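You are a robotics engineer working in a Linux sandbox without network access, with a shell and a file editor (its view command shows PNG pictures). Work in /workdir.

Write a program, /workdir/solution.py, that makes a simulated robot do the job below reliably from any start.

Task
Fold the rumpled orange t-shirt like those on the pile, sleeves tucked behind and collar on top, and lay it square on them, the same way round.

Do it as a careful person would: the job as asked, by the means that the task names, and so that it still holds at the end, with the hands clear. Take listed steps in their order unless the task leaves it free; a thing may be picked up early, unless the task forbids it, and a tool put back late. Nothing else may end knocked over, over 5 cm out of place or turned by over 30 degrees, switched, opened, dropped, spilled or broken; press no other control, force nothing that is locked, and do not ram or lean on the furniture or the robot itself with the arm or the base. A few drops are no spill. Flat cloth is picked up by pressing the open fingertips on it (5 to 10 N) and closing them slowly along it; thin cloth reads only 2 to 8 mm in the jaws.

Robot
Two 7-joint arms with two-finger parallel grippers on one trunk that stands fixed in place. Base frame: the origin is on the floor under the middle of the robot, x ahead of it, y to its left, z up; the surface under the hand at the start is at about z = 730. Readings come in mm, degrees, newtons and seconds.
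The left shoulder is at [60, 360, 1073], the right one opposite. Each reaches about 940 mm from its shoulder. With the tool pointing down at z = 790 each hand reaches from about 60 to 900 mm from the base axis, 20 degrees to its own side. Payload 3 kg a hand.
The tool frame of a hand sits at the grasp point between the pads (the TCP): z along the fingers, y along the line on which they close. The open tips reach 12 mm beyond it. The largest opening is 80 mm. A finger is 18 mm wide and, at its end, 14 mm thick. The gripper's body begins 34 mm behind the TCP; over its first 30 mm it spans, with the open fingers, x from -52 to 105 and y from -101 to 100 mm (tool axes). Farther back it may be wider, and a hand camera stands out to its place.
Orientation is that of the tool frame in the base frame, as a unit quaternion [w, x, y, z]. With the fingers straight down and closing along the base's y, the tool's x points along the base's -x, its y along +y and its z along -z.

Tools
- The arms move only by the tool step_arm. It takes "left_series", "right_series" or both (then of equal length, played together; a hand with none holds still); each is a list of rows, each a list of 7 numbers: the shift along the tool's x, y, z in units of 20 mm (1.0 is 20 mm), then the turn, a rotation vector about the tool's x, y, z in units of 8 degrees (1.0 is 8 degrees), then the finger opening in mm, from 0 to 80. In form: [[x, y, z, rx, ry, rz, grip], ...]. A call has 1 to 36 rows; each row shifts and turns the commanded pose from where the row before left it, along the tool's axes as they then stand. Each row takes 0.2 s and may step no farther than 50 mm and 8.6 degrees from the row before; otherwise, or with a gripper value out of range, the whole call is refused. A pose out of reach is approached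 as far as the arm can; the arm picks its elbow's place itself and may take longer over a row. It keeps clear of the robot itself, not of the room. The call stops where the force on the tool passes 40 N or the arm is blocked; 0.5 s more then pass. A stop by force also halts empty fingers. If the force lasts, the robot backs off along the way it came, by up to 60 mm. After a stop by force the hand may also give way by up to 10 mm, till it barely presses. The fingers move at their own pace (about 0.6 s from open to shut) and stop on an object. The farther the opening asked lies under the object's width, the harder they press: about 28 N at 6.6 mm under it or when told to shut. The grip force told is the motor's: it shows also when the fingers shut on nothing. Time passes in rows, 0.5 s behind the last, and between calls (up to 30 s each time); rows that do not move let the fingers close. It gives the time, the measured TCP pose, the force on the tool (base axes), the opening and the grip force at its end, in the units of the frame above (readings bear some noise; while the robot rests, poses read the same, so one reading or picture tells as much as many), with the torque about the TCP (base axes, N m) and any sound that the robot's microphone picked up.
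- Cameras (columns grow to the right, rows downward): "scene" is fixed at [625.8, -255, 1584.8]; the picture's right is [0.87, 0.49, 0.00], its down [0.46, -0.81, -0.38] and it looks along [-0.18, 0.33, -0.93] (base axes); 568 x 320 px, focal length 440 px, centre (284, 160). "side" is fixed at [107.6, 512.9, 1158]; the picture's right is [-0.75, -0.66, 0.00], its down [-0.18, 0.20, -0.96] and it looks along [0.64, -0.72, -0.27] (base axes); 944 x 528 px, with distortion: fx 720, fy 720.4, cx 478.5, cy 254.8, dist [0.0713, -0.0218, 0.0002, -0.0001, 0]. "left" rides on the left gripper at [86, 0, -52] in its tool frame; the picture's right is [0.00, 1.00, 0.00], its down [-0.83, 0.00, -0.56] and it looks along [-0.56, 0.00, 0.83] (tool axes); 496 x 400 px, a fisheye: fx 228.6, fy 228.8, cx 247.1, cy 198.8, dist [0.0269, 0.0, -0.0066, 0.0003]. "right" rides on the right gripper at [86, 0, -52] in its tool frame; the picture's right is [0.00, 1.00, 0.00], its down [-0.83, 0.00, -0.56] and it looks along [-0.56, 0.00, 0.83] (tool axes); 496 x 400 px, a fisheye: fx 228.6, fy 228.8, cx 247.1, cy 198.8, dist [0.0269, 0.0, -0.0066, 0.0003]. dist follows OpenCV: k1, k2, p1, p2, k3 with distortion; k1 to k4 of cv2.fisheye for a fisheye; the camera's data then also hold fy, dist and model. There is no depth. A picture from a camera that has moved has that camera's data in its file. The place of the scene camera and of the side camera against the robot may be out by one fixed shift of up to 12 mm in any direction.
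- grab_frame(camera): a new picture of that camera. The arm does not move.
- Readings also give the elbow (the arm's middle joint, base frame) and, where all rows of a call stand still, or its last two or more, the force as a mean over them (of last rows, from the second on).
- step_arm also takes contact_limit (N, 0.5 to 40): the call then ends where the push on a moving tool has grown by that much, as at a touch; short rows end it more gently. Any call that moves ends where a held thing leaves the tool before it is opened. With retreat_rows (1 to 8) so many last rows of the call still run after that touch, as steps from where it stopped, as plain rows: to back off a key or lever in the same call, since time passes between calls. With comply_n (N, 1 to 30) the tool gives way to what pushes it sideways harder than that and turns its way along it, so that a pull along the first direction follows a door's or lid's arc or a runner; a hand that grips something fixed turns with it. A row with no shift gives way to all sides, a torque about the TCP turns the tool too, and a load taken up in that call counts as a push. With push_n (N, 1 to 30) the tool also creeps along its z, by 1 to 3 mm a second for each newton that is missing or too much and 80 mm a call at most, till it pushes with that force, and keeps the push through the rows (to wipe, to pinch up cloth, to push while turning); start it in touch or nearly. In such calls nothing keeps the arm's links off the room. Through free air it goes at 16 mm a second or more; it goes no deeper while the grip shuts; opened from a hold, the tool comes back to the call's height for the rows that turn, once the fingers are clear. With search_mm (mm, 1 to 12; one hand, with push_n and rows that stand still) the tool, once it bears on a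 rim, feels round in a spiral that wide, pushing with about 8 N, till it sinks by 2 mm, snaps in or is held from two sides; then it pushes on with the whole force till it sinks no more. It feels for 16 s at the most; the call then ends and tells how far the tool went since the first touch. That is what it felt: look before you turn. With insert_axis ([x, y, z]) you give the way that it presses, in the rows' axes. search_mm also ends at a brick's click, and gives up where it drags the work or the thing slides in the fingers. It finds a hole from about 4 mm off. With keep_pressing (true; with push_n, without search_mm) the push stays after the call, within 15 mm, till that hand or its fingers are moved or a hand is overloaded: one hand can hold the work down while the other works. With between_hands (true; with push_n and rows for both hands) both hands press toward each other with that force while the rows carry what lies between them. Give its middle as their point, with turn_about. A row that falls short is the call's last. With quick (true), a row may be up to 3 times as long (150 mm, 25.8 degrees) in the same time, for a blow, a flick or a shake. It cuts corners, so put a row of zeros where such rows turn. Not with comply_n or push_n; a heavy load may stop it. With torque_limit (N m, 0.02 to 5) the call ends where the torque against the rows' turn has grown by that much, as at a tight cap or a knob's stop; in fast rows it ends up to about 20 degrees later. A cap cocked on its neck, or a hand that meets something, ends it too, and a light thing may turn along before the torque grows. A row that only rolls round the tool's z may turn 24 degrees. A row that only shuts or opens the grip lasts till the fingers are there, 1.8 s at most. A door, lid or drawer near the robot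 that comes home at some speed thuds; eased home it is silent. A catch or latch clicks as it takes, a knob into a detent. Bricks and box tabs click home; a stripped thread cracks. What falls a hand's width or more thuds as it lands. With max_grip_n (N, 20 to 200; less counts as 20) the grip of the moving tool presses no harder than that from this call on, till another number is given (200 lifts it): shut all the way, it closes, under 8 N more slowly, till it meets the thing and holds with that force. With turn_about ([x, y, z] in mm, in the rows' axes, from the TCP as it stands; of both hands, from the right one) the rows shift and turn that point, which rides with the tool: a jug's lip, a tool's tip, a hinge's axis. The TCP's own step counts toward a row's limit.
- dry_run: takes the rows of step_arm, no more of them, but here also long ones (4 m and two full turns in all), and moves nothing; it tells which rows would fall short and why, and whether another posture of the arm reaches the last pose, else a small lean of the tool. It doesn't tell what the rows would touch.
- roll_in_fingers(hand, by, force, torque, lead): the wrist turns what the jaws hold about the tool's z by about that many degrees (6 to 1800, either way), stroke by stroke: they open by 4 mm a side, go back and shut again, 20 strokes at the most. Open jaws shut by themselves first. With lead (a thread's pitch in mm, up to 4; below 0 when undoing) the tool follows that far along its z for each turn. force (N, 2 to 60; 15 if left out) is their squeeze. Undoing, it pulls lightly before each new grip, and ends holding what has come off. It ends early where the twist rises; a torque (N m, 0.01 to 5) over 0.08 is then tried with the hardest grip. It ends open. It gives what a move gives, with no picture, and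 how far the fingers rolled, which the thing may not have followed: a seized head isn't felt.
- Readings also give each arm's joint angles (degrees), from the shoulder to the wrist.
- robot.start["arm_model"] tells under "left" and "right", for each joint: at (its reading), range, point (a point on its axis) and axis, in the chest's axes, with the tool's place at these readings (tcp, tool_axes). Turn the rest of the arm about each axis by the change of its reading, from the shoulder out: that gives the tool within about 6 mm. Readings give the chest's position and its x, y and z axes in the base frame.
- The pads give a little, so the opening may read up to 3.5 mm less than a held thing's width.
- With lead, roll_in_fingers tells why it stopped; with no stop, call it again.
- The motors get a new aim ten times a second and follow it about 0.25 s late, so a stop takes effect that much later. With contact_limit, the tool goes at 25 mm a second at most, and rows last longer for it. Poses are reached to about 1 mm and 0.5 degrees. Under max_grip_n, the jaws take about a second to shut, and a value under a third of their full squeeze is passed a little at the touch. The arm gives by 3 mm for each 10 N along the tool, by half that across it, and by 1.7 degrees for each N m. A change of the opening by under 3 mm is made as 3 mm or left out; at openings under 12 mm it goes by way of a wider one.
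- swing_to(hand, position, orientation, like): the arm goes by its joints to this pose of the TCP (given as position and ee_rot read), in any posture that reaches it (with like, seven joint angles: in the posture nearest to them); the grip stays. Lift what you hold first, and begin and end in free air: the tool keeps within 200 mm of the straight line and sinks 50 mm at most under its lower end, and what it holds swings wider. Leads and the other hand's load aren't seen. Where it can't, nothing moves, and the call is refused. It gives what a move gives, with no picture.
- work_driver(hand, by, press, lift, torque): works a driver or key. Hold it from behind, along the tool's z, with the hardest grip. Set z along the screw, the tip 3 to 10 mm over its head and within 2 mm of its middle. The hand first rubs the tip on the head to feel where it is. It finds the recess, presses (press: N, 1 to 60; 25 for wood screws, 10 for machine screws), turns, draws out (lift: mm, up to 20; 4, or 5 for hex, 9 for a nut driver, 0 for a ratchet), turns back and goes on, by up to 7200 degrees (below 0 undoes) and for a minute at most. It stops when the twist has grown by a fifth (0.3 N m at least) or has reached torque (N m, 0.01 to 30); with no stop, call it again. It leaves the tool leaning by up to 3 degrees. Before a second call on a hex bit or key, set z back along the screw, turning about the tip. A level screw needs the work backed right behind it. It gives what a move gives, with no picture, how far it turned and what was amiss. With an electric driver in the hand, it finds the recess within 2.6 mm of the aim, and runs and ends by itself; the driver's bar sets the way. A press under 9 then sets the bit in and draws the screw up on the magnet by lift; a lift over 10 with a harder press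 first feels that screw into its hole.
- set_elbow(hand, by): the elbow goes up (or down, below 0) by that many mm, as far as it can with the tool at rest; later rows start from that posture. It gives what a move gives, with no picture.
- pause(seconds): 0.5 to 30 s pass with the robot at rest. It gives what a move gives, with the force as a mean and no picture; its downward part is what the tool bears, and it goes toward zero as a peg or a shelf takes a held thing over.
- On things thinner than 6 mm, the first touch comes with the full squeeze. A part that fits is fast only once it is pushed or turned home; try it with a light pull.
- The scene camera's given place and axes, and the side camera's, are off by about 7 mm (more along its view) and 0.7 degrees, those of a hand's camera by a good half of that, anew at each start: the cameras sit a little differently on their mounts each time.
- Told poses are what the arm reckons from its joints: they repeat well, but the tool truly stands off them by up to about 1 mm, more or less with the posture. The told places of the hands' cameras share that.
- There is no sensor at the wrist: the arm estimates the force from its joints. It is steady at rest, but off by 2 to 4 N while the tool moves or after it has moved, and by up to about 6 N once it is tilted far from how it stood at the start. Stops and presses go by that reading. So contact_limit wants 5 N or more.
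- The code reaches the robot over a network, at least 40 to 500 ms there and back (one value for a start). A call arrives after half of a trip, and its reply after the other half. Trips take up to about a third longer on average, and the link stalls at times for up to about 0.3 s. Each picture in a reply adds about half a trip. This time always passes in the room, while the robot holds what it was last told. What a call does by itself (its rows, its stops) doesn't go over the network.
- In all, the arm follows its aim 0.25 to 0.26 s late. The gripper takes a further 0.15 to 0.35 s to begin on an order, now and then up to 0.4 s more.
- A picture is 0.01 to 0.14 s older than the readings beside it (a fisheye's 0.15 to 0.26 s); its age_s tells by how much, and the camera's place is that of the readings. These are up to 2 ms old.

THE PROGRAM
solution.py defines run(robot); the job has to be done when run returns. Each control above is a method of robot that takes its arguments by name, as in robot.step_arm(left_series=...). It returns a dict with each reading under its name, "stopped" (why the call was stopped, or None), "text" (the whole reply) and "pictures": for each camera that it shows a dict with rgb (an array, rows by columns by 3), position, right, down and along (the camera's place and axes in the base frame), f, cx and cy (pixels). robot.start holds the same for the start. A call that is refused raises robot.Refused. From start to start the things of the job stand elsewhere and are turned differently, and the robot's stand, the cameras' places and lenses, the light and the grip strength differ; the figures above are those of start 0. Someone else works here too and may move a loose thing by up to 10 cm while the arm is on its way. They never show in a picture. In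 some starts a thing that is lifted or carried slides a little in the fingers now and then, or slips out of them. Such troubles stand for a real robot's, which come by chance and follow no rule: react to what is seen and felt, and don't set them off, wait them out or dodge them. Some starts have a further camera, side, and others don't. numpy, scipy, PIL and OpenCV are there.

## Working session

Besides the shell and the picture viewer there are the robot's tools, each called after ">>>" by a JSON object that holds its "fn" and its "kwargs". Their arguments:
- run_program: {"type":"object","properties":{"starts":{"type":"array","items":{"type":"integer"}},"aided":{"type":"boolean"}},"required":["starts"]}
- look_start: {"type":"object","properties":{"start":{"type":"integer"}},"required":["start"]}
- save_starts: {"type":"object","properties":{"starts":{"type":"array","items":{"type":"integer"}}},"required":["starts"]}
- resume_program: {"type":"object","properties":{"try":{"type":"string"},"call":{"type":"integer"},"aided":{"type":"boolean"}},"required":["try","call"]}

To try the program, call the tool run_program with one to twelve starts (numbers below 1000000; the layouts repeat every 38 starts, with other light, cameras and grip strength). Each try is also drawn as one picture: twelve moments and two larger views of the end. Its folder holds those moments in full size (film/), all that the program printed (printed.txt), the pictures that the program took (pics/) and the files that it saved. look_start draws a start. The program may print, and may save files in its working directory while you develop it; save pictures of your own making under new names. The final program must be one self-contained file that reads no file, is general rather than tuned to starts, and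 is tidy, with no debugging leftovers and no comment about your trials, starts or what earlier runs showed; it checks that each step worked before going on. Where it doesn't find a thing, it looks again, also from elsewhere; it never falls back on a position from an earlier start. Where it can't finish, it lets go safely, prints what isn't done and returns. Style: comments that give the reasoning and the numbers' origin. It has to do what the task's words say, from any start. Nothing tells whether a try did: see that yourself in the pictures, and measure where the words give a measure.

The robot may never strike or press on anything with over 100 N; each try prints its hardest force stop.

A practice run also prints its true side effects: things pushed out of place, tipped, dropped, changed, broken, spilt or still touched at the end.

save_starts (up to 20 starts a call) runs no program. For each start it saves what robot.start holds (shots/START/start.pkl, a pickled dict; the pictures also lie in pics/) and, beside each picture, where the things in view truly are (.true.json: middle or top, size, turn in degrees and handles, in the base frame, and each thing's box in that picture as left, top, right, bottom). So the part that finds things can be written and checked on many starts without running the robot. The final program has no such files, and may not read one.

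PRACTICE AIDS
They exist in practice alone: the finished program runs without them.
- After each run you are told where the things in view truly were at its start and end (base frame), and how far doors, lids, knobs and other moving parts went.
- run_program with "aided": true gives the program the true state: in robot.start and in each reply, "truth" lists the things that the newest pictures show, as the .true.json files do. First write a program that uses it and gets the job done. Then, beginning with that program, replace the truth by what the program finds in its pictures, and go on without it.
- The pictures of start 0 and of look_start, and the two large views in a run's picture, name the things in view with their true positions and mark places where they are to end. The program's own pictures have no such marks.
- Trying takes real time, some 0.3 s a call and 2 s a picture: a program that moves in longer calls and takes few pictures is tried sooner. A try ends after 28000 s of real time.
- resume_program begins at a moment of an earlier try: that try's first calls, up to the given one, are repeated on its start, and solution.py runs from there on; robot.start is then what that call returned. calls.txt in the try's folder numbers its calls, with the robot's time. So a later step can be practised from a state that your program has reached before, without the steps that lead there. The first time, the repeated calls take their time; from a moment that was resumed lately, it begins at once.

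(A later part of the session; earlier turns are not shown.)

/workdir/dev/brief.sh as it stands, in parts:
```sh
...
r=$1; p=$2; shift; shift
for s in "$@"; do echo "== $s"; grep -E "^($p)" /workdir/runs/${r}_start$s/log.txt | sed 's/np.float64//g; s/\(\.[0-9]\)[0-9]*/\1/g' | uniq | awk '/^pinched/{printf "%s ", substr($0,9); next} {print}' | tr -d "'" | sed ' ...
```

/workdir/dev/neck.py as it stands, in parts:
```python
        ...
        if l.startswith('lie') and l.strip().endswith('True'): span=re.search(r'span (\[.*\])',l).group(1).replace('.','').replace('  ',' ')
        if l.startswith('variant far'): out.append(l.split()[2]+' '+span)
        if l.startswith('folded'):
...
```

>>> {"fn": "run_program", "kwargs": {"starts": [3,4,8,9,15,16,17,18,20,23,27,29], "aided": true}}

```text
start 3: the program ran to its end; ended at 247 s after 115 calls; force stops 0; side effects: none; picture: runs/029_start3/film.png
truly, at the start (base frame, mm): orange t-shirt middle [551.0, -83.0, 756.0], its own corners (two of the hem, then the upper outer ends) [[493.0, -95.0, 736.0], [528.0, -54.0, 732.0], [554.0, -117.0, 731.0], [578.0, 61.0, 737.0]], the middle of its top edge [598.0, -53.0, 732.0], 20% lying open; folded orange t-shirt middle [583.0, -421.0, 761.0], turned -72.0 degrees; folded orange t-shirt middle [585.0, -422.0, 740.0], turned -74.0 degrees; wash basket middle [845.0, 360.0, 795.0], turned -90.0 degrees
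truly, at the end (base frame, mm): orange t-shirt middle [568.0, -418.0, 786.0], its own corners (two of the hem, then the upper outer ends) [[630.0, -352.0, 788.0], [664.0, -465.0, 773.0], [606.0, -366.0, 802.0], [594.0, -374.0, 783.0]], the middle of its top edge [684.0, -377.0, 773.0], 28% lying open; folded orange t-shirt middle [583.0, -421.0, 761.0], turned -72.0 degrees; folded orange t-shirt middle [585.0, -422.0, 740.0], turned -74.0 degrees
The shirt lies folded on the pile.

start 4: the program ran to its end; ended at 311 s after 150 calls; force stops 0; side effects: none; picture: runs/029_start4/film.png
truly, at the start (base frame, mm): orange t-shirt middle [594.0, -147.0, 756.0], its own corners (two of the hem, then the upper outer ends) [[535.0, -154.0, 736.0], [574.0, -116.0, 732.0], [594.0, -182.0, 731.0], [634.0, -7.0, 737.0]], the middle of its top edge [644.0, -122.0, 732.0], 20% lying open; folded orange t-shirt middle [672.0, -410.0, 761.0], turned -108.0 degrees; folded orange t-shirt middle [667.0, -417.0, 740.0], turned -111.0 degrees
truly, at the end (base frame, mm): orange t-shirt middle [648.0, -421.0, 784.0], its own corners (two of the hem, then the upper outer ends) [[754.0, -385.0, 778.0], [712.0, -534.0, 773.0], [715.0, -402.0, 789.0], [696.0, -393.0, 777.0]], the middle of its top edge [772.0, -455.0, 773.0], 30% lying open; folded orange t-shirt middle [666.0, -421.0, 761.0], turned -108.0 degrees; folded orange t-shirt middle [667.0, -429.0, 740.0], turned -109.0 degrees
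The shirt lies folded on the pile.

start 8: the program ran to its end; ended at 184 s after 73 calls; force stops 0; side effects: none; picture: runs/029_start8/film.png
truly, at the start (base frame, mm): orange t-shirt middle [582.0, 54.0, 756.0], its own corners (two of the hem, then the upper outer ends) [[527.0, 30.0, 736.0], [553.0, 77.0, 732.0], [592.0, 21.0, 731.0], [579.0, 200.0, 737.0]], the middle of its top edge [621.0, 93.0, 732.0], 20% lying open; folded orange t-shirt middle [668.0, -239.0, 761.0], turned -92.0 degrees; folded orange t-shirt middle [665.0, -249.0, 740.0], turned -95.0 degrees; wash basket middle [845.0, 510.0, 795.0], turned -90.0 degrees
truly, at the end (base frame, mm): orange t-shirt middle [439.0, 221.0, 739.0], its own corners (two of the hem, then the upper outer ends) [[511.0, -27.0, 750.0], [397.0, -14.0, 736.0], [473.0, 351.0, 738.0], [475.0, 335.0, 762.0]], the middle of its top edge [435.0, 434.0, 732.0], 52% lying open
Setback: the fold came out crooked
Not done: the shirt does not lie folded on the pile.

start 9: the program ran to its end; ended at 391 s after 166 calls; force stops 0; side effects: none; picture: runs/029_start9/film.png
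truly, at the start (base frame, mm): orange t-shirt middle [545.0, 66.0, 756.0], its own corners (two of the hem, then the upper outer ends) [[488.0, 49.0, 736.0], [519.0, 93.0, 732.0], [551.0, 32.0, 731.0], [558.0, 212.0, 737.0]], the middle of its top edge [589.0, 101.0, 732.0], 21% lying open; folded orange t-shirt middle [682.0, -355.0, 761.0], turned -95.0 degrees; folded orange t-shirt middle [679.0, -369.0, 740.0], turned -98.0 degrees
truly, at the end (base frame, mm): orange t-shirt middle [662.0, -347.0, 781.0], its own corners (two of the hem, then the upper outer ends) [[764.0, -242.0, 736.0], [769.0, -413.0, 780.0], [728.0, -312.0, 784.0], [699.0, -298.0, 777.0]], the middle of its top edge [783.0, -354.0, 773.0], 30% lying open; folded orange t-shirt middle [677.0, -354.0, 761.0], turned -93.0 degrees; folded orange t-shirt middle [679.0, -360.0, 740.0], turned -96.0 degrees
The shirt lies folded on the pile.

start 15: the program ran to its end; ended at 292 s after 144 calls; force stops 0; side effects: none; picture: runs/029_start15/film.png
truly, at the start (base frame, mm): orange t-shirt middle [598.0, -35.0, 756.0], its own corners (two of the hem, then the upper outer ends) [[538.0, -35.0, 736.0], [581.0, -2.0, 732.0], [594.0, -70.0, 731.0], [655.0, 99.0, 737.0]], the middle of its top edge [650.0, -16.0, 732.0], 20% lying open; folded orange t-shirt middle [576.0, -468.0, 761.0], turned -76.0 degrees; folded orange t-shirt middle [578.0, -469.0, 740.0], turned -78.0 degrees
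truly, at the end (base frame, mm): orange t-shirt middle [564.0, -475.0, 786.0], its own corners (two of the hem, then the upper outer ends) [[616.0, -360.0, 775.0], [656.0, -543.0, 773.0], [625.0, -420.0, 791.0], [584.0, -403.0, 795.0]], the middle of its top edge [694.0, -433.0, 773.0], 30% lying open; folded orange t-shirt middle [580.0, -470.0, 761.0], turned -75.0 degrees; folded orange t-shirt middle [583.0, -470.0, 740.0], turned -76.0 degrees
The shirt lies folded on the pile.

start 16: the program ran to its end; ended at 307 s after 140 calls; force stops 0; side effects: none; picture: runs/029_start16/film.png
truly, at the start (base frame, mm): orange t-shirt middle [721.0, -154.0, 756.0], its own corners (two of the hem, then the upper outer ends) [[661.0, -153.0, 736.0], [704.0, -121.0, 732.0], [716.0, -189.0, 731.0], [779.0, -20.0, 737.0]], the middle of its top edge [773.0, -136.0, 732.0], 20% lying open; folded orange t-shirt middle [568.0, -424.0, 761.0], turned -89.0 degrees; folded orange t-shirt middle [566.0, -433.0, 740.0], turned -92.0 degrees
truly, at the end (base frame, mm): orange t-shirt middle [559.0, -431.0, 785.0], its own corners (two of the hem, then the upper outer ends) [[624.0, -356.0, 784.0], [631.0, -512.0, 782.0], [616.0, -397.0, 798.0], [593.0, -387.0, 789.0]], the middle of its top edge [693.0, -435.0, 773.0], 30% lying open; folded orange t-shirt middle [571.0, -426.0, 761.0], turned -88.0 degrees; folded orange t-shirt middle [571.0, -430.0, 740.0], turned -89.0 degrees
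The shirt lies folded on the pile.

start 17: the program ran to its end; ended at 236 s after 96 calls; force stops 0; side effects: none; picture: runs/029_start17/film.png
truly, at the start (base frame, mm): orange t-shirt middle [437.0, -80.0, 756.0], its own corners (two of the hem, then the upper outer ends) [[379.0, -92.0, 736.0], [413.0, -51.0, 732.0], [441.0, -114.0, 731.0], [463.0, 64.0, 737.0]], the middle of its top edge [484.0, -50.0, 732.0], 20% lying open; folded orange t-shirt middle [405.0, -424.0, 761.0], turned -69.0 degrees; wash basket middle [745.0, 460.0, 795.0], turned -90.0 degrees; folded orange t-shirt middle [407.0, -428.0, 740.0], turned -72.0 degrees
truly, at the end (base frame, mm): orange t-shirt middle [344.0, 80.0, 748.0], its own corners (two of the hem, then the upper outer ends) [[325.0, 186.0, 748.0], [366.0, 129.0, 748.0], [377.0, 117.0, 735.0], [391.0, 86.0, 739.0]], the middle of its top edge [336.0, 191.0, 732.0], 26% lying open; folded orange t-shirt middle [405.0, -424.0, 761.0], turned -69.0 degrees; folded orange t-shirt middle [407.0, -428.0, 740.0], turned -72.0 degrees
Setback: the fold came out crooked
Not done: the shirt does not lie folded on the pile.

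start 18: the program ran to its end; ended at 287 s after 137 calls; force stops 0; side effects: none; picture: runs/029_start18/film.png
truly, at the start (base frame, mm): orange t-shirt middle [537.0, -193.0, 756.0], its own corners (two of the hem, then the upper outer ends) [[485.0, -224.0, 736.0], [505.0, -174.0, 732.0], [551.0, -225.0, 731.0], [515.0, -49.0, 737.0]], the middle of its top edge [571.0, -150.0, 732.0], 20% lying open; folded orange t-shirt middle [482.0, -465.0, 761.0], turned -112.0 degrees; folded orange t-shirt middle [477.0, -469.0, 740.0], turned -114.0 degrees
truly, at the end (base frame, mm): orange t-shirt middle [481.0, -452.0, 785.0], its own corners (two of the hem, then the upper outer ends) [[592.0, -430.0, 785.0], [553.0, -545.0, 781.0], [540.0, -448.0, 794.0], [532.0, -414.0, 790.0]], the middle of its top edge [582.0, -500.0, 778.0], 28% lying open; folded orange t-shirt middle [491.0, -464.0, 761.0], turned -109.0 degrees; folded orange t-shirt middle [488.0, -466.0, 740.0], turned -112.0 degrees
The shirt lies folded on the pile.

start 20: the program ran to its end; ended at 279 s after 146 calls; force stops 0; side effects: none; picture: runs/029_start20/film.png
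truly, at the start (base frame, mm): orange t-shirt middle [610.0, 20.0, 756.0], its own corners (two of the hem, then the upper outer ends) [[551.0, 11.0, 736.0], [588.0, 50.0, 732.0], [611.0, -15.0, 731.0], [645.0, 162.0, 737.0]], the middle of its top edge [658.0, 47.0, 732.0], 20% lying open; folded orange t-shirt middle [638.0, -348.0, 761.0], turned -93.0 degrees; folded orange t-shirt middle [636.0, -359.0, 740.0], turned -95.0 degrees
truly, at the end (base frame, mm): orange t-shirt middle [618.0, -346.0, 785.0], its own corners (two of the hem, then the upper outer ends) [[694.0, -277.0, 776.0], [699.0, -409.0, 777.0], [681.0, -318.0, 792.0], [664.0, -315.0, 791.0]], the middle of its top edge [751.0, -346.0, 773.0], 29% lying open; folded orange t-shirt middle [636.0, -347.0, 761.0], turned -93.0 degrees; folded orange t-shirt middle [639.0, -355.0, 740.0], turned -94.0 degrees
The shirt lies folded on the pile.

start 23: the program ran to its end; ended at 302 s after 161 calls; force stops 0; side effects: none; picture: runs/029_start23/film.png
truly, at the start (base frame, mm): orange t-shirt middle [496.0, -123.0, 756.0], its own corners (two of the hem, then the upper outer ends) [[444.0, -153.0, 736.0], [464.0, -103.0, 732.0], [510.0, -155.0, 731.0], [475.0, 21.0, 737.0]], the middle of its top edge [530.0, -80.0, 732.0], 20% lying open; folded orange t-shirt middle [588.0, -497.0, 761.0], turned -109.0 degrees; folded orange t-shirt middle [584.0, -503.0, 740.0], turned -112.0 degrees
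truly, at the end (base frame, mm): orange t-shirt middle [562.0, -487.0, 786.0], its own corners (two of the hem, then the upper outer ends) [[664.0, -463.0, 773.0], [620.0, -582.0, 773.0], [640.0, -482.0, 789.0], [605.0, -459.0, 789.0]], the middle of its top edge [682.0, -526.0, 773.0], 27% lying open; folded orange t-shirt middle [582.0, -491.0, 761.0], turned -107.0 degrees; folded orange t-shirt middle [584.0, -498.0, 740.0], turned -109.0 degrees
The shirt lies folded on the pile.

start 27: the program ran to its end; ended at 354 s after 173 calls; force stops 0; side effects: none; picture: runs/029_start27/film.png
truly, at the start (base frame, mm): orange t-shirt middle [557.0, 17.0, 756.0], its own corners (two of the hem, then the upper outer ends) [[505.0, -13.0, 736.0], [525.0, 37.0, 732.0], [570.0, -16.0, 731.0], [538.0, 161.0, 737.0]], the middle of its top edge [592.0, 59.0, 732.0], 20% lying open; folded orange t-shirt middle [626.0, -390.0, 761.0], turned -108.0 degrees; folded orange t-shirt middle [622.0, -398.0, 740.0], turned -111.0 degrees; wash basket middle [845.0, 460.0, 795.0], turned -90.0 degrees
truly, at the end (base frame, mm): orange t-shirt middle [605.0, -376.0, 785.0], its own corners (two of the hem, then the upper outer ends) [[733.0, -340.0, 773.0], [678.0, -470.0, 773.0], [674.0, -361.0, 794.0], [651.0, -363.0, 783.0]], the middle of its top edge [726.0, -399.0, 773.0], 29% lying open; folded orange t-shirt middle [617.0, -384.0, 761.0], turned -107.0 degrees; folded orange t-shirt middle [619.0, -392.0, 740.0], turned -108.0 degrees
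Setback: the shirt is not neat: its collar is off the middle
Not done: the shirt does not lie folded on the pile.

start 29: the program ran to its end; ended at 359 s after 156 calls; force stops 0; side effects: none; picture: runs/029_start29/film.png
truly, at the start (base frame, mm): orange t-shirt middle [447.0, -43.0, 756.0], its own corners (two of the hem, then the upper outer ends) [[395.0, -71.0, 736.0], [417.0, -22.0, 732.0], [461.0, -75.0, 731.0], [432.0, 103.0, 737.0]], the middle of its top edge [484.0, -1.0, 732.0], 20% lying open; wash basket middle [795.0, 410.0, 795.0], turned -90.0 degrees; folded orange t-shirt middle [580.0, -500.0, 761.0], turned -101.0 degrees
truly, at the end (base frame, mm): orange t-shirt middle [588.0, -493.0, 783.0], its own corners (two of the hem, then the upper outer ends) [[713.0, -471.0, 784.0], [684.0, -596.0, 775.0], [636.0, -476.0, 793.0], [635.0, -485.0, 782.0]], the middle of its top edge [709.0, -507.0, 785.0], 29% lying open; folded orange t-shirt middle [593.0, -497.0, 761.0], turned -99.0 degrees; folded orange t-shirt middle [592.0, -508.0, 740.0], turned -101.0 degrees
The shirt lies folded on the pile.
```

```bash
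cd /workdir; python3 dev/first.py 029; for s in 3 4 8 9 15 16 17 18 20 23 27 29; do echo "== $s"; grep -E '^(lie|folded|stack|TROUBLE|half seen|again|tail|diagonal|far left)' runs/029_start$s/log.txt | sed 's/fold \[.*\] bow/bow/' | cut -c1-130; done
```

```text
3 corners [[-112,-105,26],[95,-99,7],[98,113,7],[-118,96,14]] top 42 hem [[66,51,17],[63,-67,2]] neck [110,11,2]  half 88 free 188 skew -1
4 corners [[-125,-109,24],[95,-117,9],[100,94,12],[-124,88,23]] top 36 hem [[73,62,7],[79,-92,2]] neck [111,2,2]  half 88 free 207 skew 0
4 corners [[-126,-108,24],[94,-119,8],[100,93,11],[-120,88,24]] top 36 hem [[73,61,7],[79,-93,2]] neck [111,0,2] 
9 corners [[-124,-100,28],[96,-118,4],[90,114,-14],[-116,107,26]] top 38 hem [[81,109,-21],[90,-64,6]] neck [103,-19,5]  half 93 free 192 skew -4
9 corners [[-120,-106,20],[100,-107,22],[82,140,-39],[-133,103,15]] top 34 hem [[81,121,-34],[95,-53,9]] neck [105,7,3]  again half 88 mid 1 -18 start -122 free 206 skew -2
9 corners [[-122,-106,20],[99,-108,22],[80,136,-39],[-124,106,24]] top 34 hem [[81,116,-35],[95,-54,9]] neck [106,6,2] 
15 corners [[-127,-106,18],[100,-111,7],[102,104,14],[-115,99,24]] top 41 hem [[63,99,4],[54,-89,2]] neck [118,8,2]  half 81 free 206 skew -6
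15 corners [[-126,-108,17],[100,-112,4],[103,102,14],[-115,98,24]] top 41 hem [[63,97,4],[55,-90,2]] neck [120,6,2] 
16 corners [[-126,-108,24],[103,-110,2],[113,87,11],[-128,85,18]] top 39 hem [[54,71,13],[58,-85,11]] neck [120,-9,2]  half 90 free 207 skew -2
16 corners [[-126,-108,24],[101,-113,-1],[114,83,11],[-125,85,18]] top 39 hem [[55,68,13],[57,-88,11]] neck [122,-13,2] 
18 corners [[-120,-93,28],[89,-110,20],[91,117,17],[-119,111,16]] top 36 hem [[84,68,14],[83,-55,11]] neck [97,-2,9]  half 96 free 181 skew -4
18 corners [[-119,-97,27],[89,-112,21],[91,113,18],[-120,106,18]] top 39 hem [[84,65,14],[85,-56,10]] neck [98,-4,7] 
20 corners [[-132,-102,25],[101,-113,9],[103,101,9],[-127,86,26]] top 39 hem [[53,75,5],[65,-58,6]] neck [114,8,2]  half 84 free 205 skew -6
20 corners [[-128,-103,26],[101,-114,8],[110,93,13],[-125,85,26]] top 39 hem [[54,73,5],[66,-59,6]] neck [115,7,2] 
23 corners [[-134,-91,23],[77,-118,0],[98,74,19],[-112,107,21]] top 36 hem [[69,51,2],[62,-75,2]] neck [105,-3,2]  half 89 free 195 skew -5
23 corners [[-133,-91,23],[76,-120,0],[100,73,19],[-116,100,15]] top 37 hem [[70,51,2],[63,-76,2]] neck [106,-4,2] 
27 corners [[-133,-94,13],[91,-92,14],[98,104,19],[-124,107,23]] top 38 hem [[65,118,-10],[73,-76,2]] neck [94,22,5]  half 88 free 196 skew -6
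27 corners [[-120,-101,24],[78,-115,1],[100,104,21],[-125,94,14]] top 36 hem [[96,80,3],[83,-62,2]] neck [107,20,2]  again half 84 mid 5 12 start -128 free 198 skew 2
29 corners [[-117,-107,18],[98,-99,8],[77,120,17],[-134,97,22]] top 38 hem [[77,72,8],[69,-74,7]] neck [101,24,2]  half 92 free 192 skew 3
29 corners [[-118,-95,18],[94,-120,-3],[118,94,2],[-107,113,13]] top 32 hem [[115,47,13],[106,-82,4]] neck [116,11,15]  again half 88 mid -7 19 start -127 free 193 skew 5
29 corners [[-118,-97,18],[94,-122,-4],[119,92,3],[-107,112,12]] top 33 hem [[114,44,13],[105,-84,4]] neck [116,8,14] 
== 3
tail [454. -70.] 401
diagonal 599 -133
lie 591 -87 up False length 490 wedge 100 hem 290 True bow 9 span [100. 105. 114.] True
lie 643 -88 up True length 482 wedge 104 hem 269 True bow 1 span [89. 93. 85.] False
lie 624 -88 up False length 493 wedge 98 hem 270 True bow 2 span [96. 91. 87.] True
far left 132 348 146 10
folded [432. 120.] 92.1 length 468 widths [195, 195, 201, 201, 201, 205, 212] widest 108
half seen -21
folded [430. 147.] 91.2 length 232 widths [205, 203, 205, 208, 207, 209, 209] widest 105
folded [430. 147.] 91.0 length 232 widths [205, 203, 205, 207, 207, 209, 209] widest 106
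stack over [-1. -0.] neck [113.  12.] angle -0.2 misfit 3.0 False 0.58
== 4
tail [482. -68.] 399
diagonal 568 -135
lie 541 -81 up False length 507 wedge 98 hem 307 True bow 7 span [ 94.  99. 115.] True
lie 603 -92 up True length 500 wedge 101 hem 260 True bow 2 span [99. 96. 74.] False
lie 609 -90 up False length 504 wedge 97 hem 266 True bow 2 span [98. 89. 84.] True
far left 133 346 148 10
folded [468. 120.] 91.2 length 486 widths [205, 205, 207, 207, 205, 201, 201] widest 107
half seen -1
folded [467. 184.] 91.0 length 249 widths [205, 207, 207, 205, 207, 209, 209] widest 110
folded [467. 185.] 91.0 length 251 widths [205, 207, 207, 205, 207, 209, 209] widest 110
stack over [ 8. 18.] neck [109.   1.] angle 2.4 misfit 1.7 False 0.72
stack over [ 6. 18.] neck [109.   1.] angle 3.1 misfit 2.0 False 0.72
== 8
tail [422.  42.] 388
diagonal 576 -133
lie 488 -81 up False length 487 wedge 96 hem 298 True bow 24 span [ 70.  84. 124.] False
lie 602 -90 up True length 479 wedge 102 hem 268 True bow 3 span [99. 96. 88.] False
lie 579 -87 up False length 488 wedge 97 hem 268 True bow 2 span [97. 92. 93.] True
far left 115 349 145 10
folded [432. 208.] 90.3 length 467 widths [185, 193, 197, 201, 201, 203, 201] widest 103
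TROUBLE the fold came out crooked ['run', 'work', '__init__']
== 9
tail [506. -74.] 403
diagonal 669 -137
lie 528 -81 up False length 488 wedge 97 hem 301 True bow 4 span [ 94. 103. 122.] False
lie 647 -89 up True length 483 wedge 101 hem 272 True bow 1 span [93. 98. 95.] False
lie 582 -91 up False length 486 wedge 97 hem 247 True bow 2 span [98. 83. 72.] True
far left 136 340 154 10
folded [463. 121.] 91.1 length 469 widths [199, 203, 205, 205, 199, 197, 197] widest 104
half seen -15
folded [460. 176.] 89.7 length 234 widths [213, 215, 216, 217, 221, 223, 227] widest 119
folded [460. 177.] 88.8 length 235 widths [213, 217, 217, 217, 221, 223, 227] widest 118
stack over [ 6. 17.] neck [117. -16.] angle -3.2 misfit 2.8 True 0.82
stack over [10.  6.] neck [100.   5.] angle 4.3 misfit 2.6 False 0.47
stack over [9. 3.] neck [99. 10.] angle 7.2 misfit 2.6 False 0.72
== 15
tail [486. -72.] 402
diagonal 632 -137
lie 523 -80 up False length 505 wedge 99 hem 307 True bow 3 span [ 82.  87. 122.] False
lie 612 -88 up True length 498 wedge 98 hem 278 True bow 4 span [89. 85. 96.] False
lie 569 -85 up False length 504 wedge 101 hem 272 True bow 2 span [91. 78. 89.] True
far left 121 335 159 10
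folded [470. 127.] 94.2 length 479 widths [207, 210, 214, 205, 202, 200, 195] widest 111
half seen 1
folded [469. 190.] 95.2 length 251 widths [190, 210, 207, 205, 206, 207, 209] widest 108
folded [469. 189.] 95.2 length 250 widths [190, 209, 207, 205, 206, 206, 209] widest 108
stack over [12. 15.] neck [118.  -1.] angle 1.5 misfit 4.0 False 0.72
stack over [13. 14.] neck [117.  -0.] angle 1.6 misfit 3.6 False 0.66
== 16
tail [552. -82.] 411
diagonal 637 -136
lie 555 -83 up False length 498 wedge 98 hem 309 True bow 1 span [ 94. 101. 122.] False
lie 683 -89 up True length 495 wedge 102 hem 274 True bow 1 span [93. 96. 89.] False
lie 606 -87 up False length 500 wedge 96 hem 280 True bow 2 span [96. 87. 98.] True
far left 125 344 150 10
folded [522. 147.] 92.0 length 480 widths [201, 201, 203, 205, 203, 201, 203] widest 104
half seen 1
folded [528. 220.] 95.4 length 248 widths [206, 209, 208, 208, 205, 206, 212] widest 110
folded [528. 220.] 94.9 length 248 widths [208, 209, 207, 208, 208, 206, 209] widest 109
stack over [ 6. 14.] neck [118. -11.] angle -2.5 misfit 2.6 False 0.57
stack over [ 7. 14.] neck [119. -11.] angle -3.0 misfit 2.4 False 0.56
== 17
tail [444. -70.] 400
diagonal 691 -139
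lie 520 -87 up False length 489 wedge 99 hem 282 True bow 4 span [ 72. 103. 113.] False
lie 579 -82 up True length 485 wedge 103 hem 287 True bow 3 span [68. 83. 97.] False
lie 626 -92 up False length 492 wedge 99 hem 248 True bow 2 span [111.  97.  77.] True
far left 144 349 154 15
folded [347. 117.] 90.4 length 479 widths [199, 209, 215, 213, 211, 215, 215] widest 108
half seen -21
folded [342.  97.] 94.9 length 220 widths [185, 213, 218, 217, 219, 218, 221] widest 114
TROUBLE the fold came out crooked ['run', 'work', '__init__']
== 18
tail [408. -66.] 398
diagonal 587 -137
lie 535 -87 up False length 484 wedge 100 hem 290 True bow 4 span [ 93.  97. 117.] True
lie 573 -90 up True length 473 wedge 102 hem 276 True bow 2 span [97. 96. 97.] False
lie 565 -87 up False length 485 wedge 96 hem 278 True bow 2 span [86. 81. 99.] True
far left 121 339 155 10
folded [394. 127.] 90.8 length 468 widths [195, 201, 210, 211, 207, 205, 205] widest 106
half seen -9
folded [393. 123.] 90.8 length 227 widths [219, 215, 213, 213, 215, 211, 211] widest 110
folded [394. 122.] 90.5 length 226 widths [219, 215, 213, 215, 213, 213, 211] widest 110
stack over [ 1. 12.] neck [108.   7.] angle -1.8 misfit 2.1 False 0.5
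stack over [ 2. 10.] neck [108.   7.] angle -2.3 misfit 1.6 False 0.42
== 20
tail [560. -80.] 409
diagonal 658 -136
lie 532 -82 up False length 497 wedge 96 hem 316 True bow 16 span [ 89.  97. 133.] False
lie 694 -91 up True length 489 wedge 99 hem 278 True bow 2 span [112. 104.  94.] False
lie 599 -89 up False length 498 wedge 98 hem 276 True bow 1 span [110. 102.  92.] True
far left 129 358 138 11
folded [531. 140.] 90.5 length 478 widths [199, 201, 203, 205, 201, 203, 209] widest 106
half seen 1
folded [537. 221.] 91.1 length 248 widths [197, 201, 209, 209, 211, 213, 211] widest 107
folded [537. 223.] 90.9 length 248 widths [195, 201, 209, 209, 211, 213, 211] widest 107
stack over [12.  5.] neck [116.  10.] angle -0.9 misfit 1.9 False 0.48
stack over [12.  4.] neck [113.  11.] angle -1.4 misfit 1.5 False 0.56
== 23
tail [486. -74.] 404
diagonal 585 -136
lie 584 -86 up False length 496 wedge 102 hem 302 True bow 5 span [ 90.  93. 114.] True
lie 672 -90 up True length 488 wedge 103 hem 272 True bow 3 span [105.  96.  90.] False
lie 590 -88 up False length 497 wedge 100 hem 268 True bow 2 span [99. 90. 89.] True
far left 119 347 147 10
folded [434. 119.] 90.6 length 478 widths [191, 193, 199, 205, 201, 201, 201] widest 104
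half seen -3
folded [434. 157.] 89.5 length 238 widths [205, 203, 203, 205, 205, 209, 207] widest 105
folded [434. 157.] 89.5 length 238 widths [205, 203, 205, 205, 207, 209, 205] widest 106
stack over [16. 16.] neck [106.  -2.] angle -4.3 misfit 1.7 False 0.66
stack over [16. 15.] neck [105.  -2.] angle -5.9 misfit 1.9 False 0.65
== 27
tail [436. -54.] 385
diagonal 590 -130
lie 516 -80 up False length 488 wedge 99 hem 306 True bow 15 span [ 73.  89. 125.] False
lie 561 -93 up True length 478 wedge 101 hem 242 False bow 2 span [89. 84. 58.] False
lie 619 -90 up False length 486 wedge 98 hem 264 True bow 2 span [106.  93.  82.] True
far left 141 350 144 10
folded [427. 121.] 93.6 length 471 widths [217, 207, 205, 204, 200, 196, 198] widest 112
half seen 11
folded [414. 164.] 88.3 length 239 widths [205, 205, 201, 201, 205, 207, 214] widest 108
folded [415. 164.] 88.0 length 239 widths [203, 205, 201, 202, 208, 210, 213] widest 108
stack over [10. 10.] neck [103.  24.] angle 2.0 misfit 2.9 True 1.19
stack over [3. 9.] neck [102.  22.] angle 3.7 misfit 2.9 True 1.1
TROUBLE the shirt is not neat: its collar is off the middle ['run', 'work', 'check_stack']
== 29
tail [456. -66.] 397
diagonal 615 -137
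lie 603 -85 up False length 498 wedge 97 hem 291 True bow 5 span [ 97. 100. 108.] True
lie 704 -89 up True length 491 wedge 102 hem 276 True bow 2 span [103. 102.  91.] False
lie 628 -87 up False length 496 wedge 96 hem 284 True bow 1 span [107. 103. 102.] True
far left 125 357 142 13
folded [390. 122.] 92.9 length 475 widths [206, 207, 209, 212, 209, 206, 205] widest 108
half seen -14
folded [395. 131.] 96.7 length 234 widths [212, 214, 211, 212, 214, 214, 215] widest 109
folded [395. 131.] 96.3 length 234 widths [212, 212, 210, 213, 212, 214, 214] widest 109
stack over [10.  9.] neck [99. 27.] angle 6.8 misfit 3.7 True 1.37
stack over [ 3. 11.] neck [103.  15.] angle 0.2 misfit 3.8 False 0.76
stack over [3. 8.] neck [102.  17.] angle 1.3 misfit 4.3 True 0.87
```

```bash
cd /workdir && python3 dev/sheet.py 029 all 'd\d\d_(end)' 6 170 0.9
```

```text
(no output)
```

View /workdir/view/a.jpg

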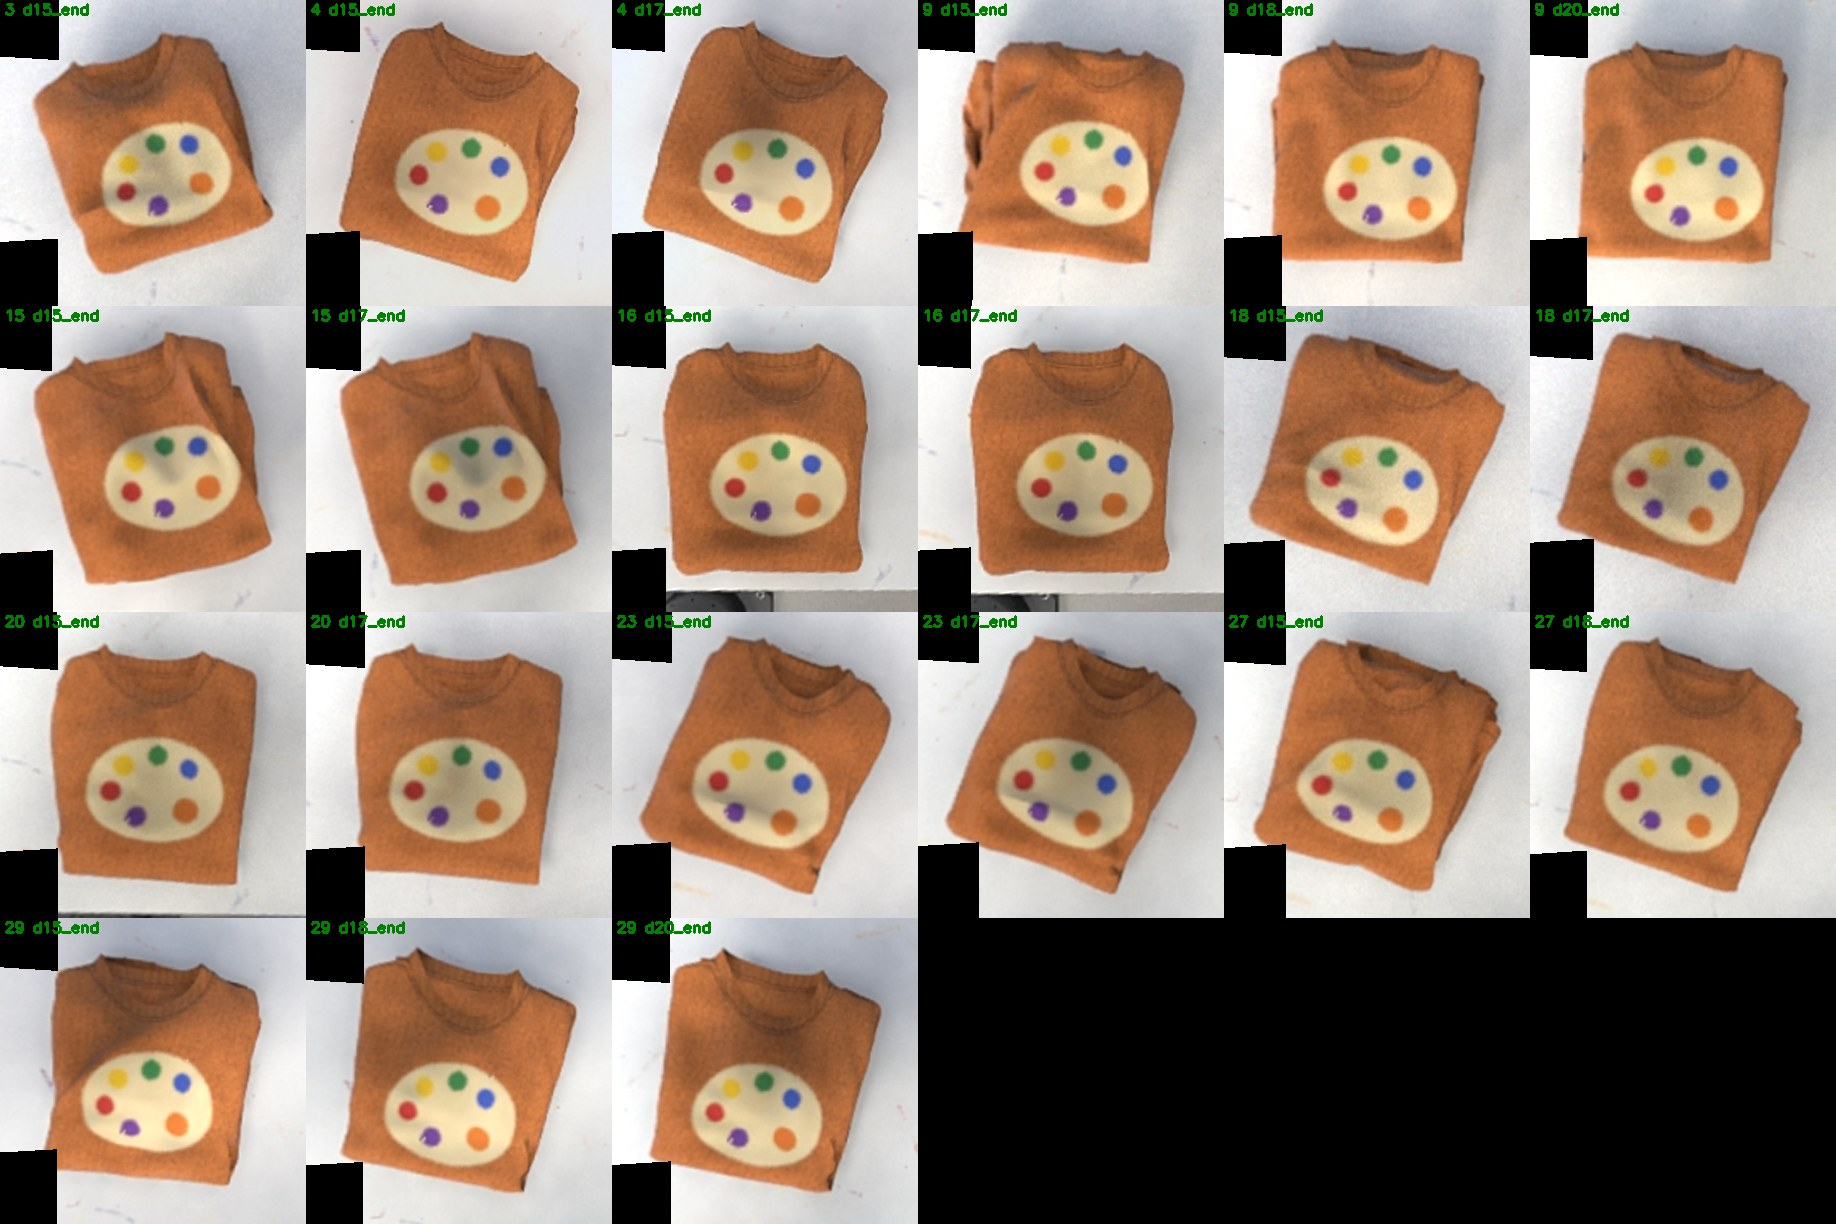

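```bash
cd /workdir && python3 dev/neck.py 029 2>&1 | tail -13; sed -i "s/l.startswith('variant far'): out.append(l.split()\[2\]+' '+span)/l.startswith('far left'): out.append(span)/" dev/neck.py; python3 dev/neck.py 029; ls runs/029_start9 runs/029_start17 | tr '\n' ' '; python3 dev/sheet.py 029 8,9,17,27,15 'd\d\d_(strip|hem|packet)' 8 260 0.45
```

```text
 3 |  92.1 L468 neck [230, 1]    hem [[-226,-75],[-231,44]]  |  91.0 L232 neck [107, 1]    hem [[117,-73],[109,53]]    skew -1 | end 11
 4 |  91.2 L486 neck [232, -10]  hem [[-236,-73],[-223,59]]  |  91.0 L251 neck [112, -12]  hem [[112,-65],[100,55]]    skew 0 | end 2
 8 |  90.3 L467 neck [226, -4]   hem [[-235,-78],[-222,36]] 
 9 |  91.1 L469 neck [229, -9]   hem [[-240,-98],[-225,26]]  |  88.8 L235 neck [108, 10]   hem [[114,-115],[107,30]]   skew -4 | end -19
15 |  94.2 L479 neck [230, -11]  hem [[-229,-66],[-224,64]]  |  95.2 L250 neck [112, -10]  hem [[108,-63],[86,61]]     skew -6 | end 8
16 |  92.0 L480 neck [229, -2]   hem [[-232,-52],[-233,58]]  |  94.9 L248 neck [110, -2]   hem [[102,-44],[91,74]]     skew -2 | end -9
17 |  90.4 L479 neck [226, 2]    hem [[-240,-56],[-233,43]] 
18 |  90.8 L468 neck [231, 11]   hem [[-229,-51],[-229,60]]  |  90.5 L226 neck [103, 9]    hem [[112,-49],[100,52]]    skew -4 | end -2
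20 |  90.5 L478 neck [234, -6]   hem [[-224,-71],[-226,43]]  |  90.9 L248 neck [113, -8]   hem [[111,-66],[97,52]]     skew -6 | end 8
23 |  90.6 L478 neck [227, -2]   hem [[-235,-82],[-227,45]]  |  89.5 L238 neck [103, -4]   hem [[111,-64],[101,55]]    skew -5 | end -3
27 |  93.6 L471 neck [228, -21]  hem [[-244,-104],[-223,52]] |  88.0 L239 neck [112, -10]  hem [[96,-98],[90,53]]      skew -6 | end 22
29 |  92.9 L475 neck [225, -6]   hem [[-239,-47],[-238,61]]  |  96.3 L234 neck [99, -10]   hem [[113,-57],[112,65]]    skew 3 | end 24
 3 [96 91 87] |  92.1 L468 neck [230, 1]    hem [[-226,-75],[-231,44]]  |  91.0 L232 neck [107, 1]    hem [[117,-73],[109,53]]    skew -1 | end 11
 4 [98 89 84] |  91.2 L486 neck [232, -10]  hem [[-236,-73],[-223,59]]  |  91.0 L251 neck [112, -12]  hem [[112,-65],[100,55]]    skew 0 | end 2
 8 [97 92 93] |  90.3 L467 neck [226, -4]   hem [[-235,-78],[-222,36]] 
 9 [98 83 72] |  91.1 L469 neck [229, -9]   hem [[-240,-98],[-225,26]]  |  88.8 L235 neck [108, 10]   hem [[114,-115],[107,30]]   skew -4 | end -19
15 [91 78 89] |  94.2 L479 neck [230, -11]  hem [[-229,-66],[-224,64]]  |  95.2 L250 neck [112, -10]  hem [[108,-63],[86,61]]     skew -6 | end 8
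16 [96 87 98] |  92.0 L480 neck [229, -2]   hem [[-232,-52],[-233,58]]  |  94.9 L248 neck [110, -2]   hem [[102,-44],[91,74]]     skew -2 | end -9
17 [111 97 77] |  90.4 L479 neck [226, 2]    hem [[-240,-56],[-233,43]] 
18 [86 81 99] |  90.8 L468 neck [231, 11]   hem [[-229,-51],[-229,60]]  |  90.5 L226 neck [103, 9]    hem [[112,-49],[100,52]]    skew -4 | end -2
20 [110 102 92] |  90.5 L478 neck [234, -6]   hem [[-224,-71],[-226,43]]  |  90.9 L248 neck [113, -8]   hem [[111,-66],[97,52]]     skew -6 | end 8
23 [99 90 89] |  90.6 L478 neck [227, -2]   hem [[-235,-82],[-227,45]]  |  89.5 L238 neck [103, -4]   hem [[111,-64],[101,55]]    skew -5 | end -3
27 [106 93 82] |  93.6 L471 neck [228, -21]  hem [[-244,-104],[-223,52]] |  88.0 L239 neck [112, -10]  hem [[96,-98],[90,53]]      skew -6 | end 22
29 [107 103 102] |  92.9 L475 neck [225, -6]   hem [[-239,-47],[-238,61]]  |  96.3 L234 neck [99, -10]   hem [[113,-57],[112,65]]    skew 3 | end 24
runs/029_start17: calls.txt d01_heap.pkl d01_heap.png d02_tail.pkl d02_tail.png d03_diag.pkl d03_diag.png d04_lie.pkl d04_lie.png d05_lie.pkl d05_lie.png d06_lie.pkl d06_lie.png d07_strip.pkl d07_strip.png d09_hem.pkl d09_hem.png d10_packet.pkl d10_packet.png film film.png log.txt pics printed.txt s08_strip_side.jpg s11_packet_side.jpg solution.py  runs/029_start9: calls.txt d01_heap.pkl d01_heap.png d02_tail.pkl d02_tail.png d03_diag.pkl d03_diag.png d04_lie.pkl d04_lie.png d05_lie.pkl d05_lie.png d06_lie.pkl d06_lie.png d07_strip.pkl d07_strip.png d09_hem.pkl d09_hem.png d10_packet.pkl d10_packet.png d12_packet.pkl d12_packet.png d15_end.pkl d15_end.png d18_end.pkl d18_end.png d20_end.pkl d20_end.png film film.png log.txt pics printed.txt s08_strip_side.jpg s11_packet_side.jpg s13_packet_side.jpg s14_carry_scene.jpg s14_carry_side.jpg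 s16_end_side.jpg s17_carry_scene.jpg s17_carry_side.jpg s19_end_side.jpg s21_end_side.jpg solution.py 
```

View /workdir/view/a.jpg

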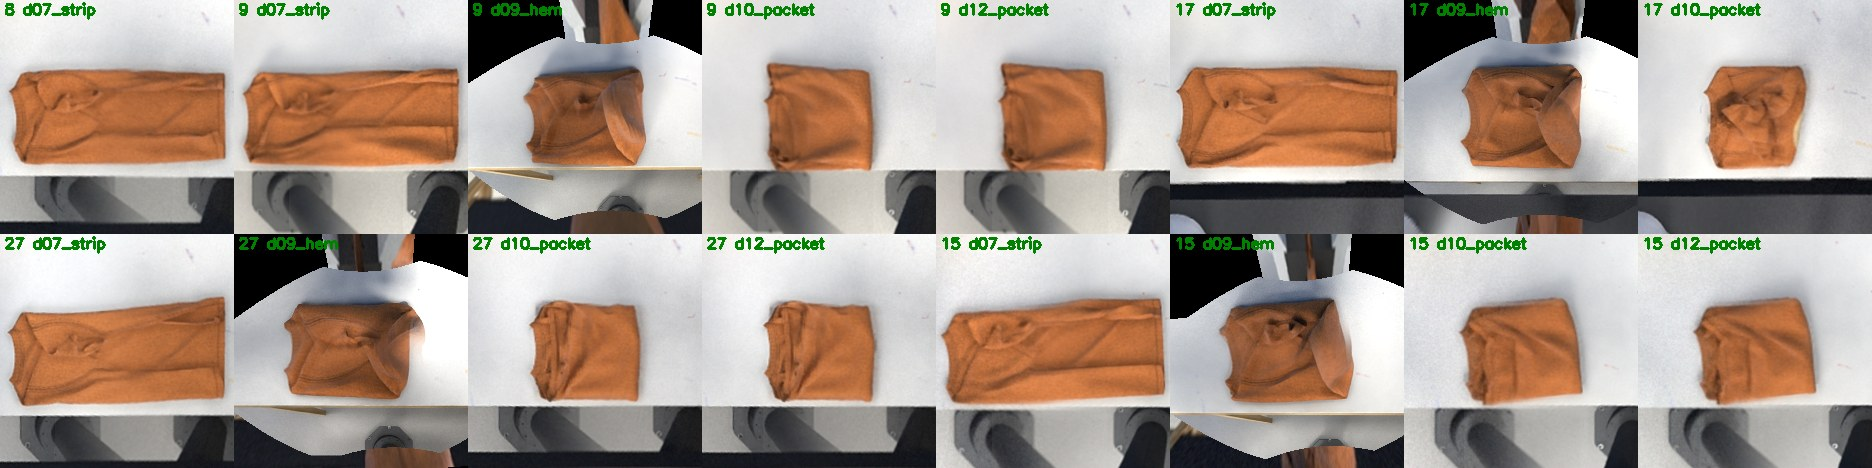

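```bash
cd /workdir && awk '/^half collar/{f=1} f' runs/029_start17/log.txt | cut -c1-330 | head -40; python3 - <<'E'
import cv2,numpy as np
a=[cv2.imread(f) for f in ['runs/029_start17/s11_packet_side.jpg','runs/029_start9/s21_end_side.jpg']]
b=[cv2.imread(f) for f in ['runs/029_start17/d10_packet.png','runs/029_start17/d09_hem.png']]
b=[cv2.resize(x[-250:-10,330:600],None,fx=2.2,fy=2.2) for x in b]
W=sum(x.shape[1] for x in a); r2=np.zeros((b[0].shape[0],W,3),np.uint8); r2[:,:b[0].shape[1]*2]=np.hstack(b)
cv2.imwrite('view/a.jpg',np.vstack([np.hstack(a),r2]))
E
```

```text
half collar [347. 220.] drawn 137 skew 1
abreast {'left': ([427.0, -105.0], np.float64(20.0)), 'right': ([271.0, -104.0], np.float64(0.0))}
#72 [1331s t=188.3] step 14  | l [428,4,949] F[-1,0,0] w58.1 q[35,13,6,118,9,68,-144] | r [272,-214,949] F[1,1,0] w58.1 q[39,-38,-8,171,-1,57,34] 
#73 [1333s t=190.5] swin 0 {'hand': 'left'} | l [427,5,949] F[-1,0,0] w58.1 q[-3,18,46,119,-3,67,-135] 
#74 [1334s t=192.0] swin 0 {'hand': 'right'} | r [271,-214,948] F[0,-1,1] w58.1 q[26,-37,7,171,9,58,26] 
#75 dry every row is in reach
PERFORM fold_in_half 28 {(0.5, 0.5): inf}
abreast {'left': ([427.0, -105.0], np.float64(20.0)), 'right': ([271.0, -104.0], np.float64(0.0))}
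#76 [1338s t=194.2] step 4  | l [427,-105,829] F[-1,0,0] w58.1 q[15,43,38,102,-15,60,-122] | r [272,-104,830] F[0,-1,-1] w58.1 q[37,-1,18,169,23,9,31] 
#77 [1340s t=195.5] step 2  | l [426,-106,794] F[-2,0,2] w58.1 q[17,47,36,102,-17,57,-121] | r [270,-103,794] F[-1,0,0] w58.1 q[36,9,19,167,27,0,28] 
#78 [1347s t=197.6] step 6  | l [428,-105,753] F[-1,1,1] w58.1 q[18,52,34,100,-19,54,-121] | r [270,-104,750] F[0,0,0] w58.1 q[35,21,19,164,25,-9,27] 
#79 [1387s t=201.5] step 4 {'push_n': 7.0} | l [425,-105,748] F[0,0,7] w5.9 q[18,52,34,100,-20,54,-122] | r [272,-103,746] F[1,0,7] w5.5 q[33,22,20,164,24,-10,27] 
pinched {'left': 5.9, 'right': 5.5}
#80 [1440s t=206.1] step 18  | l [425,25,909] F[-1,0,0] w5.3 q[-9,19,49,126,-2,56,-138] | r [269,24,906] F[1,0,0] w5.5 q[61,-2,1,149,0,32,61] 
#81 pic left corners=[[449,-47,748],[441,173,741],[229,176,743],[225,-43,740]] top_z=934 own_corners=[[408,23,908],[299,29,931],[376,114,739],[393,79,743]] lies_open=0.31 neck=[336,189,732] 
#82 pic right corners=[[449,-47,748],[441,173,741],[229,176,743],[225,-43,740]] top_z=934 own_corners=[[409,24,907],[299,29,931],[376,114,739],[393,79,743]] lies_open=0.31 neck=[336,189,732] 
half seen -21
#83 [1491s t=210.5] step 11  | l [424,152,768] F[0,-2,2] w5.3 q[-23,31,42,142,-2,28,-158] | r [268,148,768] F[1,1,0] w5.5 q[70,35,-1,116,-7,42,74] 
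#84 [1507s t=212.4] step 1  | l [426,152,768] F[1,0,0] w60.5 q[-23,32,42,142,-2,28,-158] | r [269,148,768] F[0,0,0] w60.3 q[70,35,-1,115,-6,43,74] 
#85 [1525s t=214.6] step 6  | l [425,211,768] F[0,1,0] w60.5 q[-14,25,30,143,-12,35,-153] | r [269,208,768] F[0,-1,-1] w60.3 q[67,38,2,113,-3,30,72] 
#86 [1540s t=216.7] step 6  | l [426,362,950] F[0,0,-1] w60.5 q[-30,-11,30,146,6,63,-185] | r [268,206,950] F[-1,0,-1] w60.3 q[66,17,4,114,-2,48,71] 
#87 [1569s t=220.4] step 13  | l [441,299,1130] F[-1,0,0] w80.1 q[-40,-43,42,139,22,76,-102] | r [440,-101,1128] F[-1,0,0] w80.1 q[50,-16,-13,126,-8,72,-50] 
#88 [1572s t=222.9] swin 0 {'hand': 'left'} | l [440,300,1130] F[-2,0,1] w80.1 q[11,-31,0,140,-5,72,-78] 
#89 pic left corners=[[440,-10,743],[443,175,734],[227,178,738],[229,16,736]] top_z=816 own_corners=[[325,186,748],[366,129,748],[377,117,735],[391,86,739]] lies_open=0.26 neck=[336,191,732] 
folded [342.  97.] 94.9 length 220 widths [185, 213, 218, 217, 219, 218, 221] widest 114
TROUBLE the fold came out crooked ['run', 'work', '__init__']
#92 [1578s t=226.6] step 1  | l [440,299,1130] F[-1,-1,1] w60.1 q[11,-30,1,140,-5,72,-77] 
#93 [1580s t=228.8] step 6  | l [430,561,1128] F[-2,0,0] w60.1 q[1,-27,-25,135,-12,71,-108] 
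#94 [1581s t=230.3] step 1  | r [440,-101,1130] F[-1,0,1] w60.1 q[50,-16,-12,126,-8,73,-50] 
#95 [1584s t=233.6] step 11  | r [429,-560,1131] F[0,0,0] w60.1 q[30,-39,-47,134,-28,77,-94] 
#96 [1588s t=236.3] swin 0 {'hand': 'right'} | r [430,-560,1130] F[-1,-1,1] w60.1 q[-26,-24,-2,135,-1,69,-118] 
```

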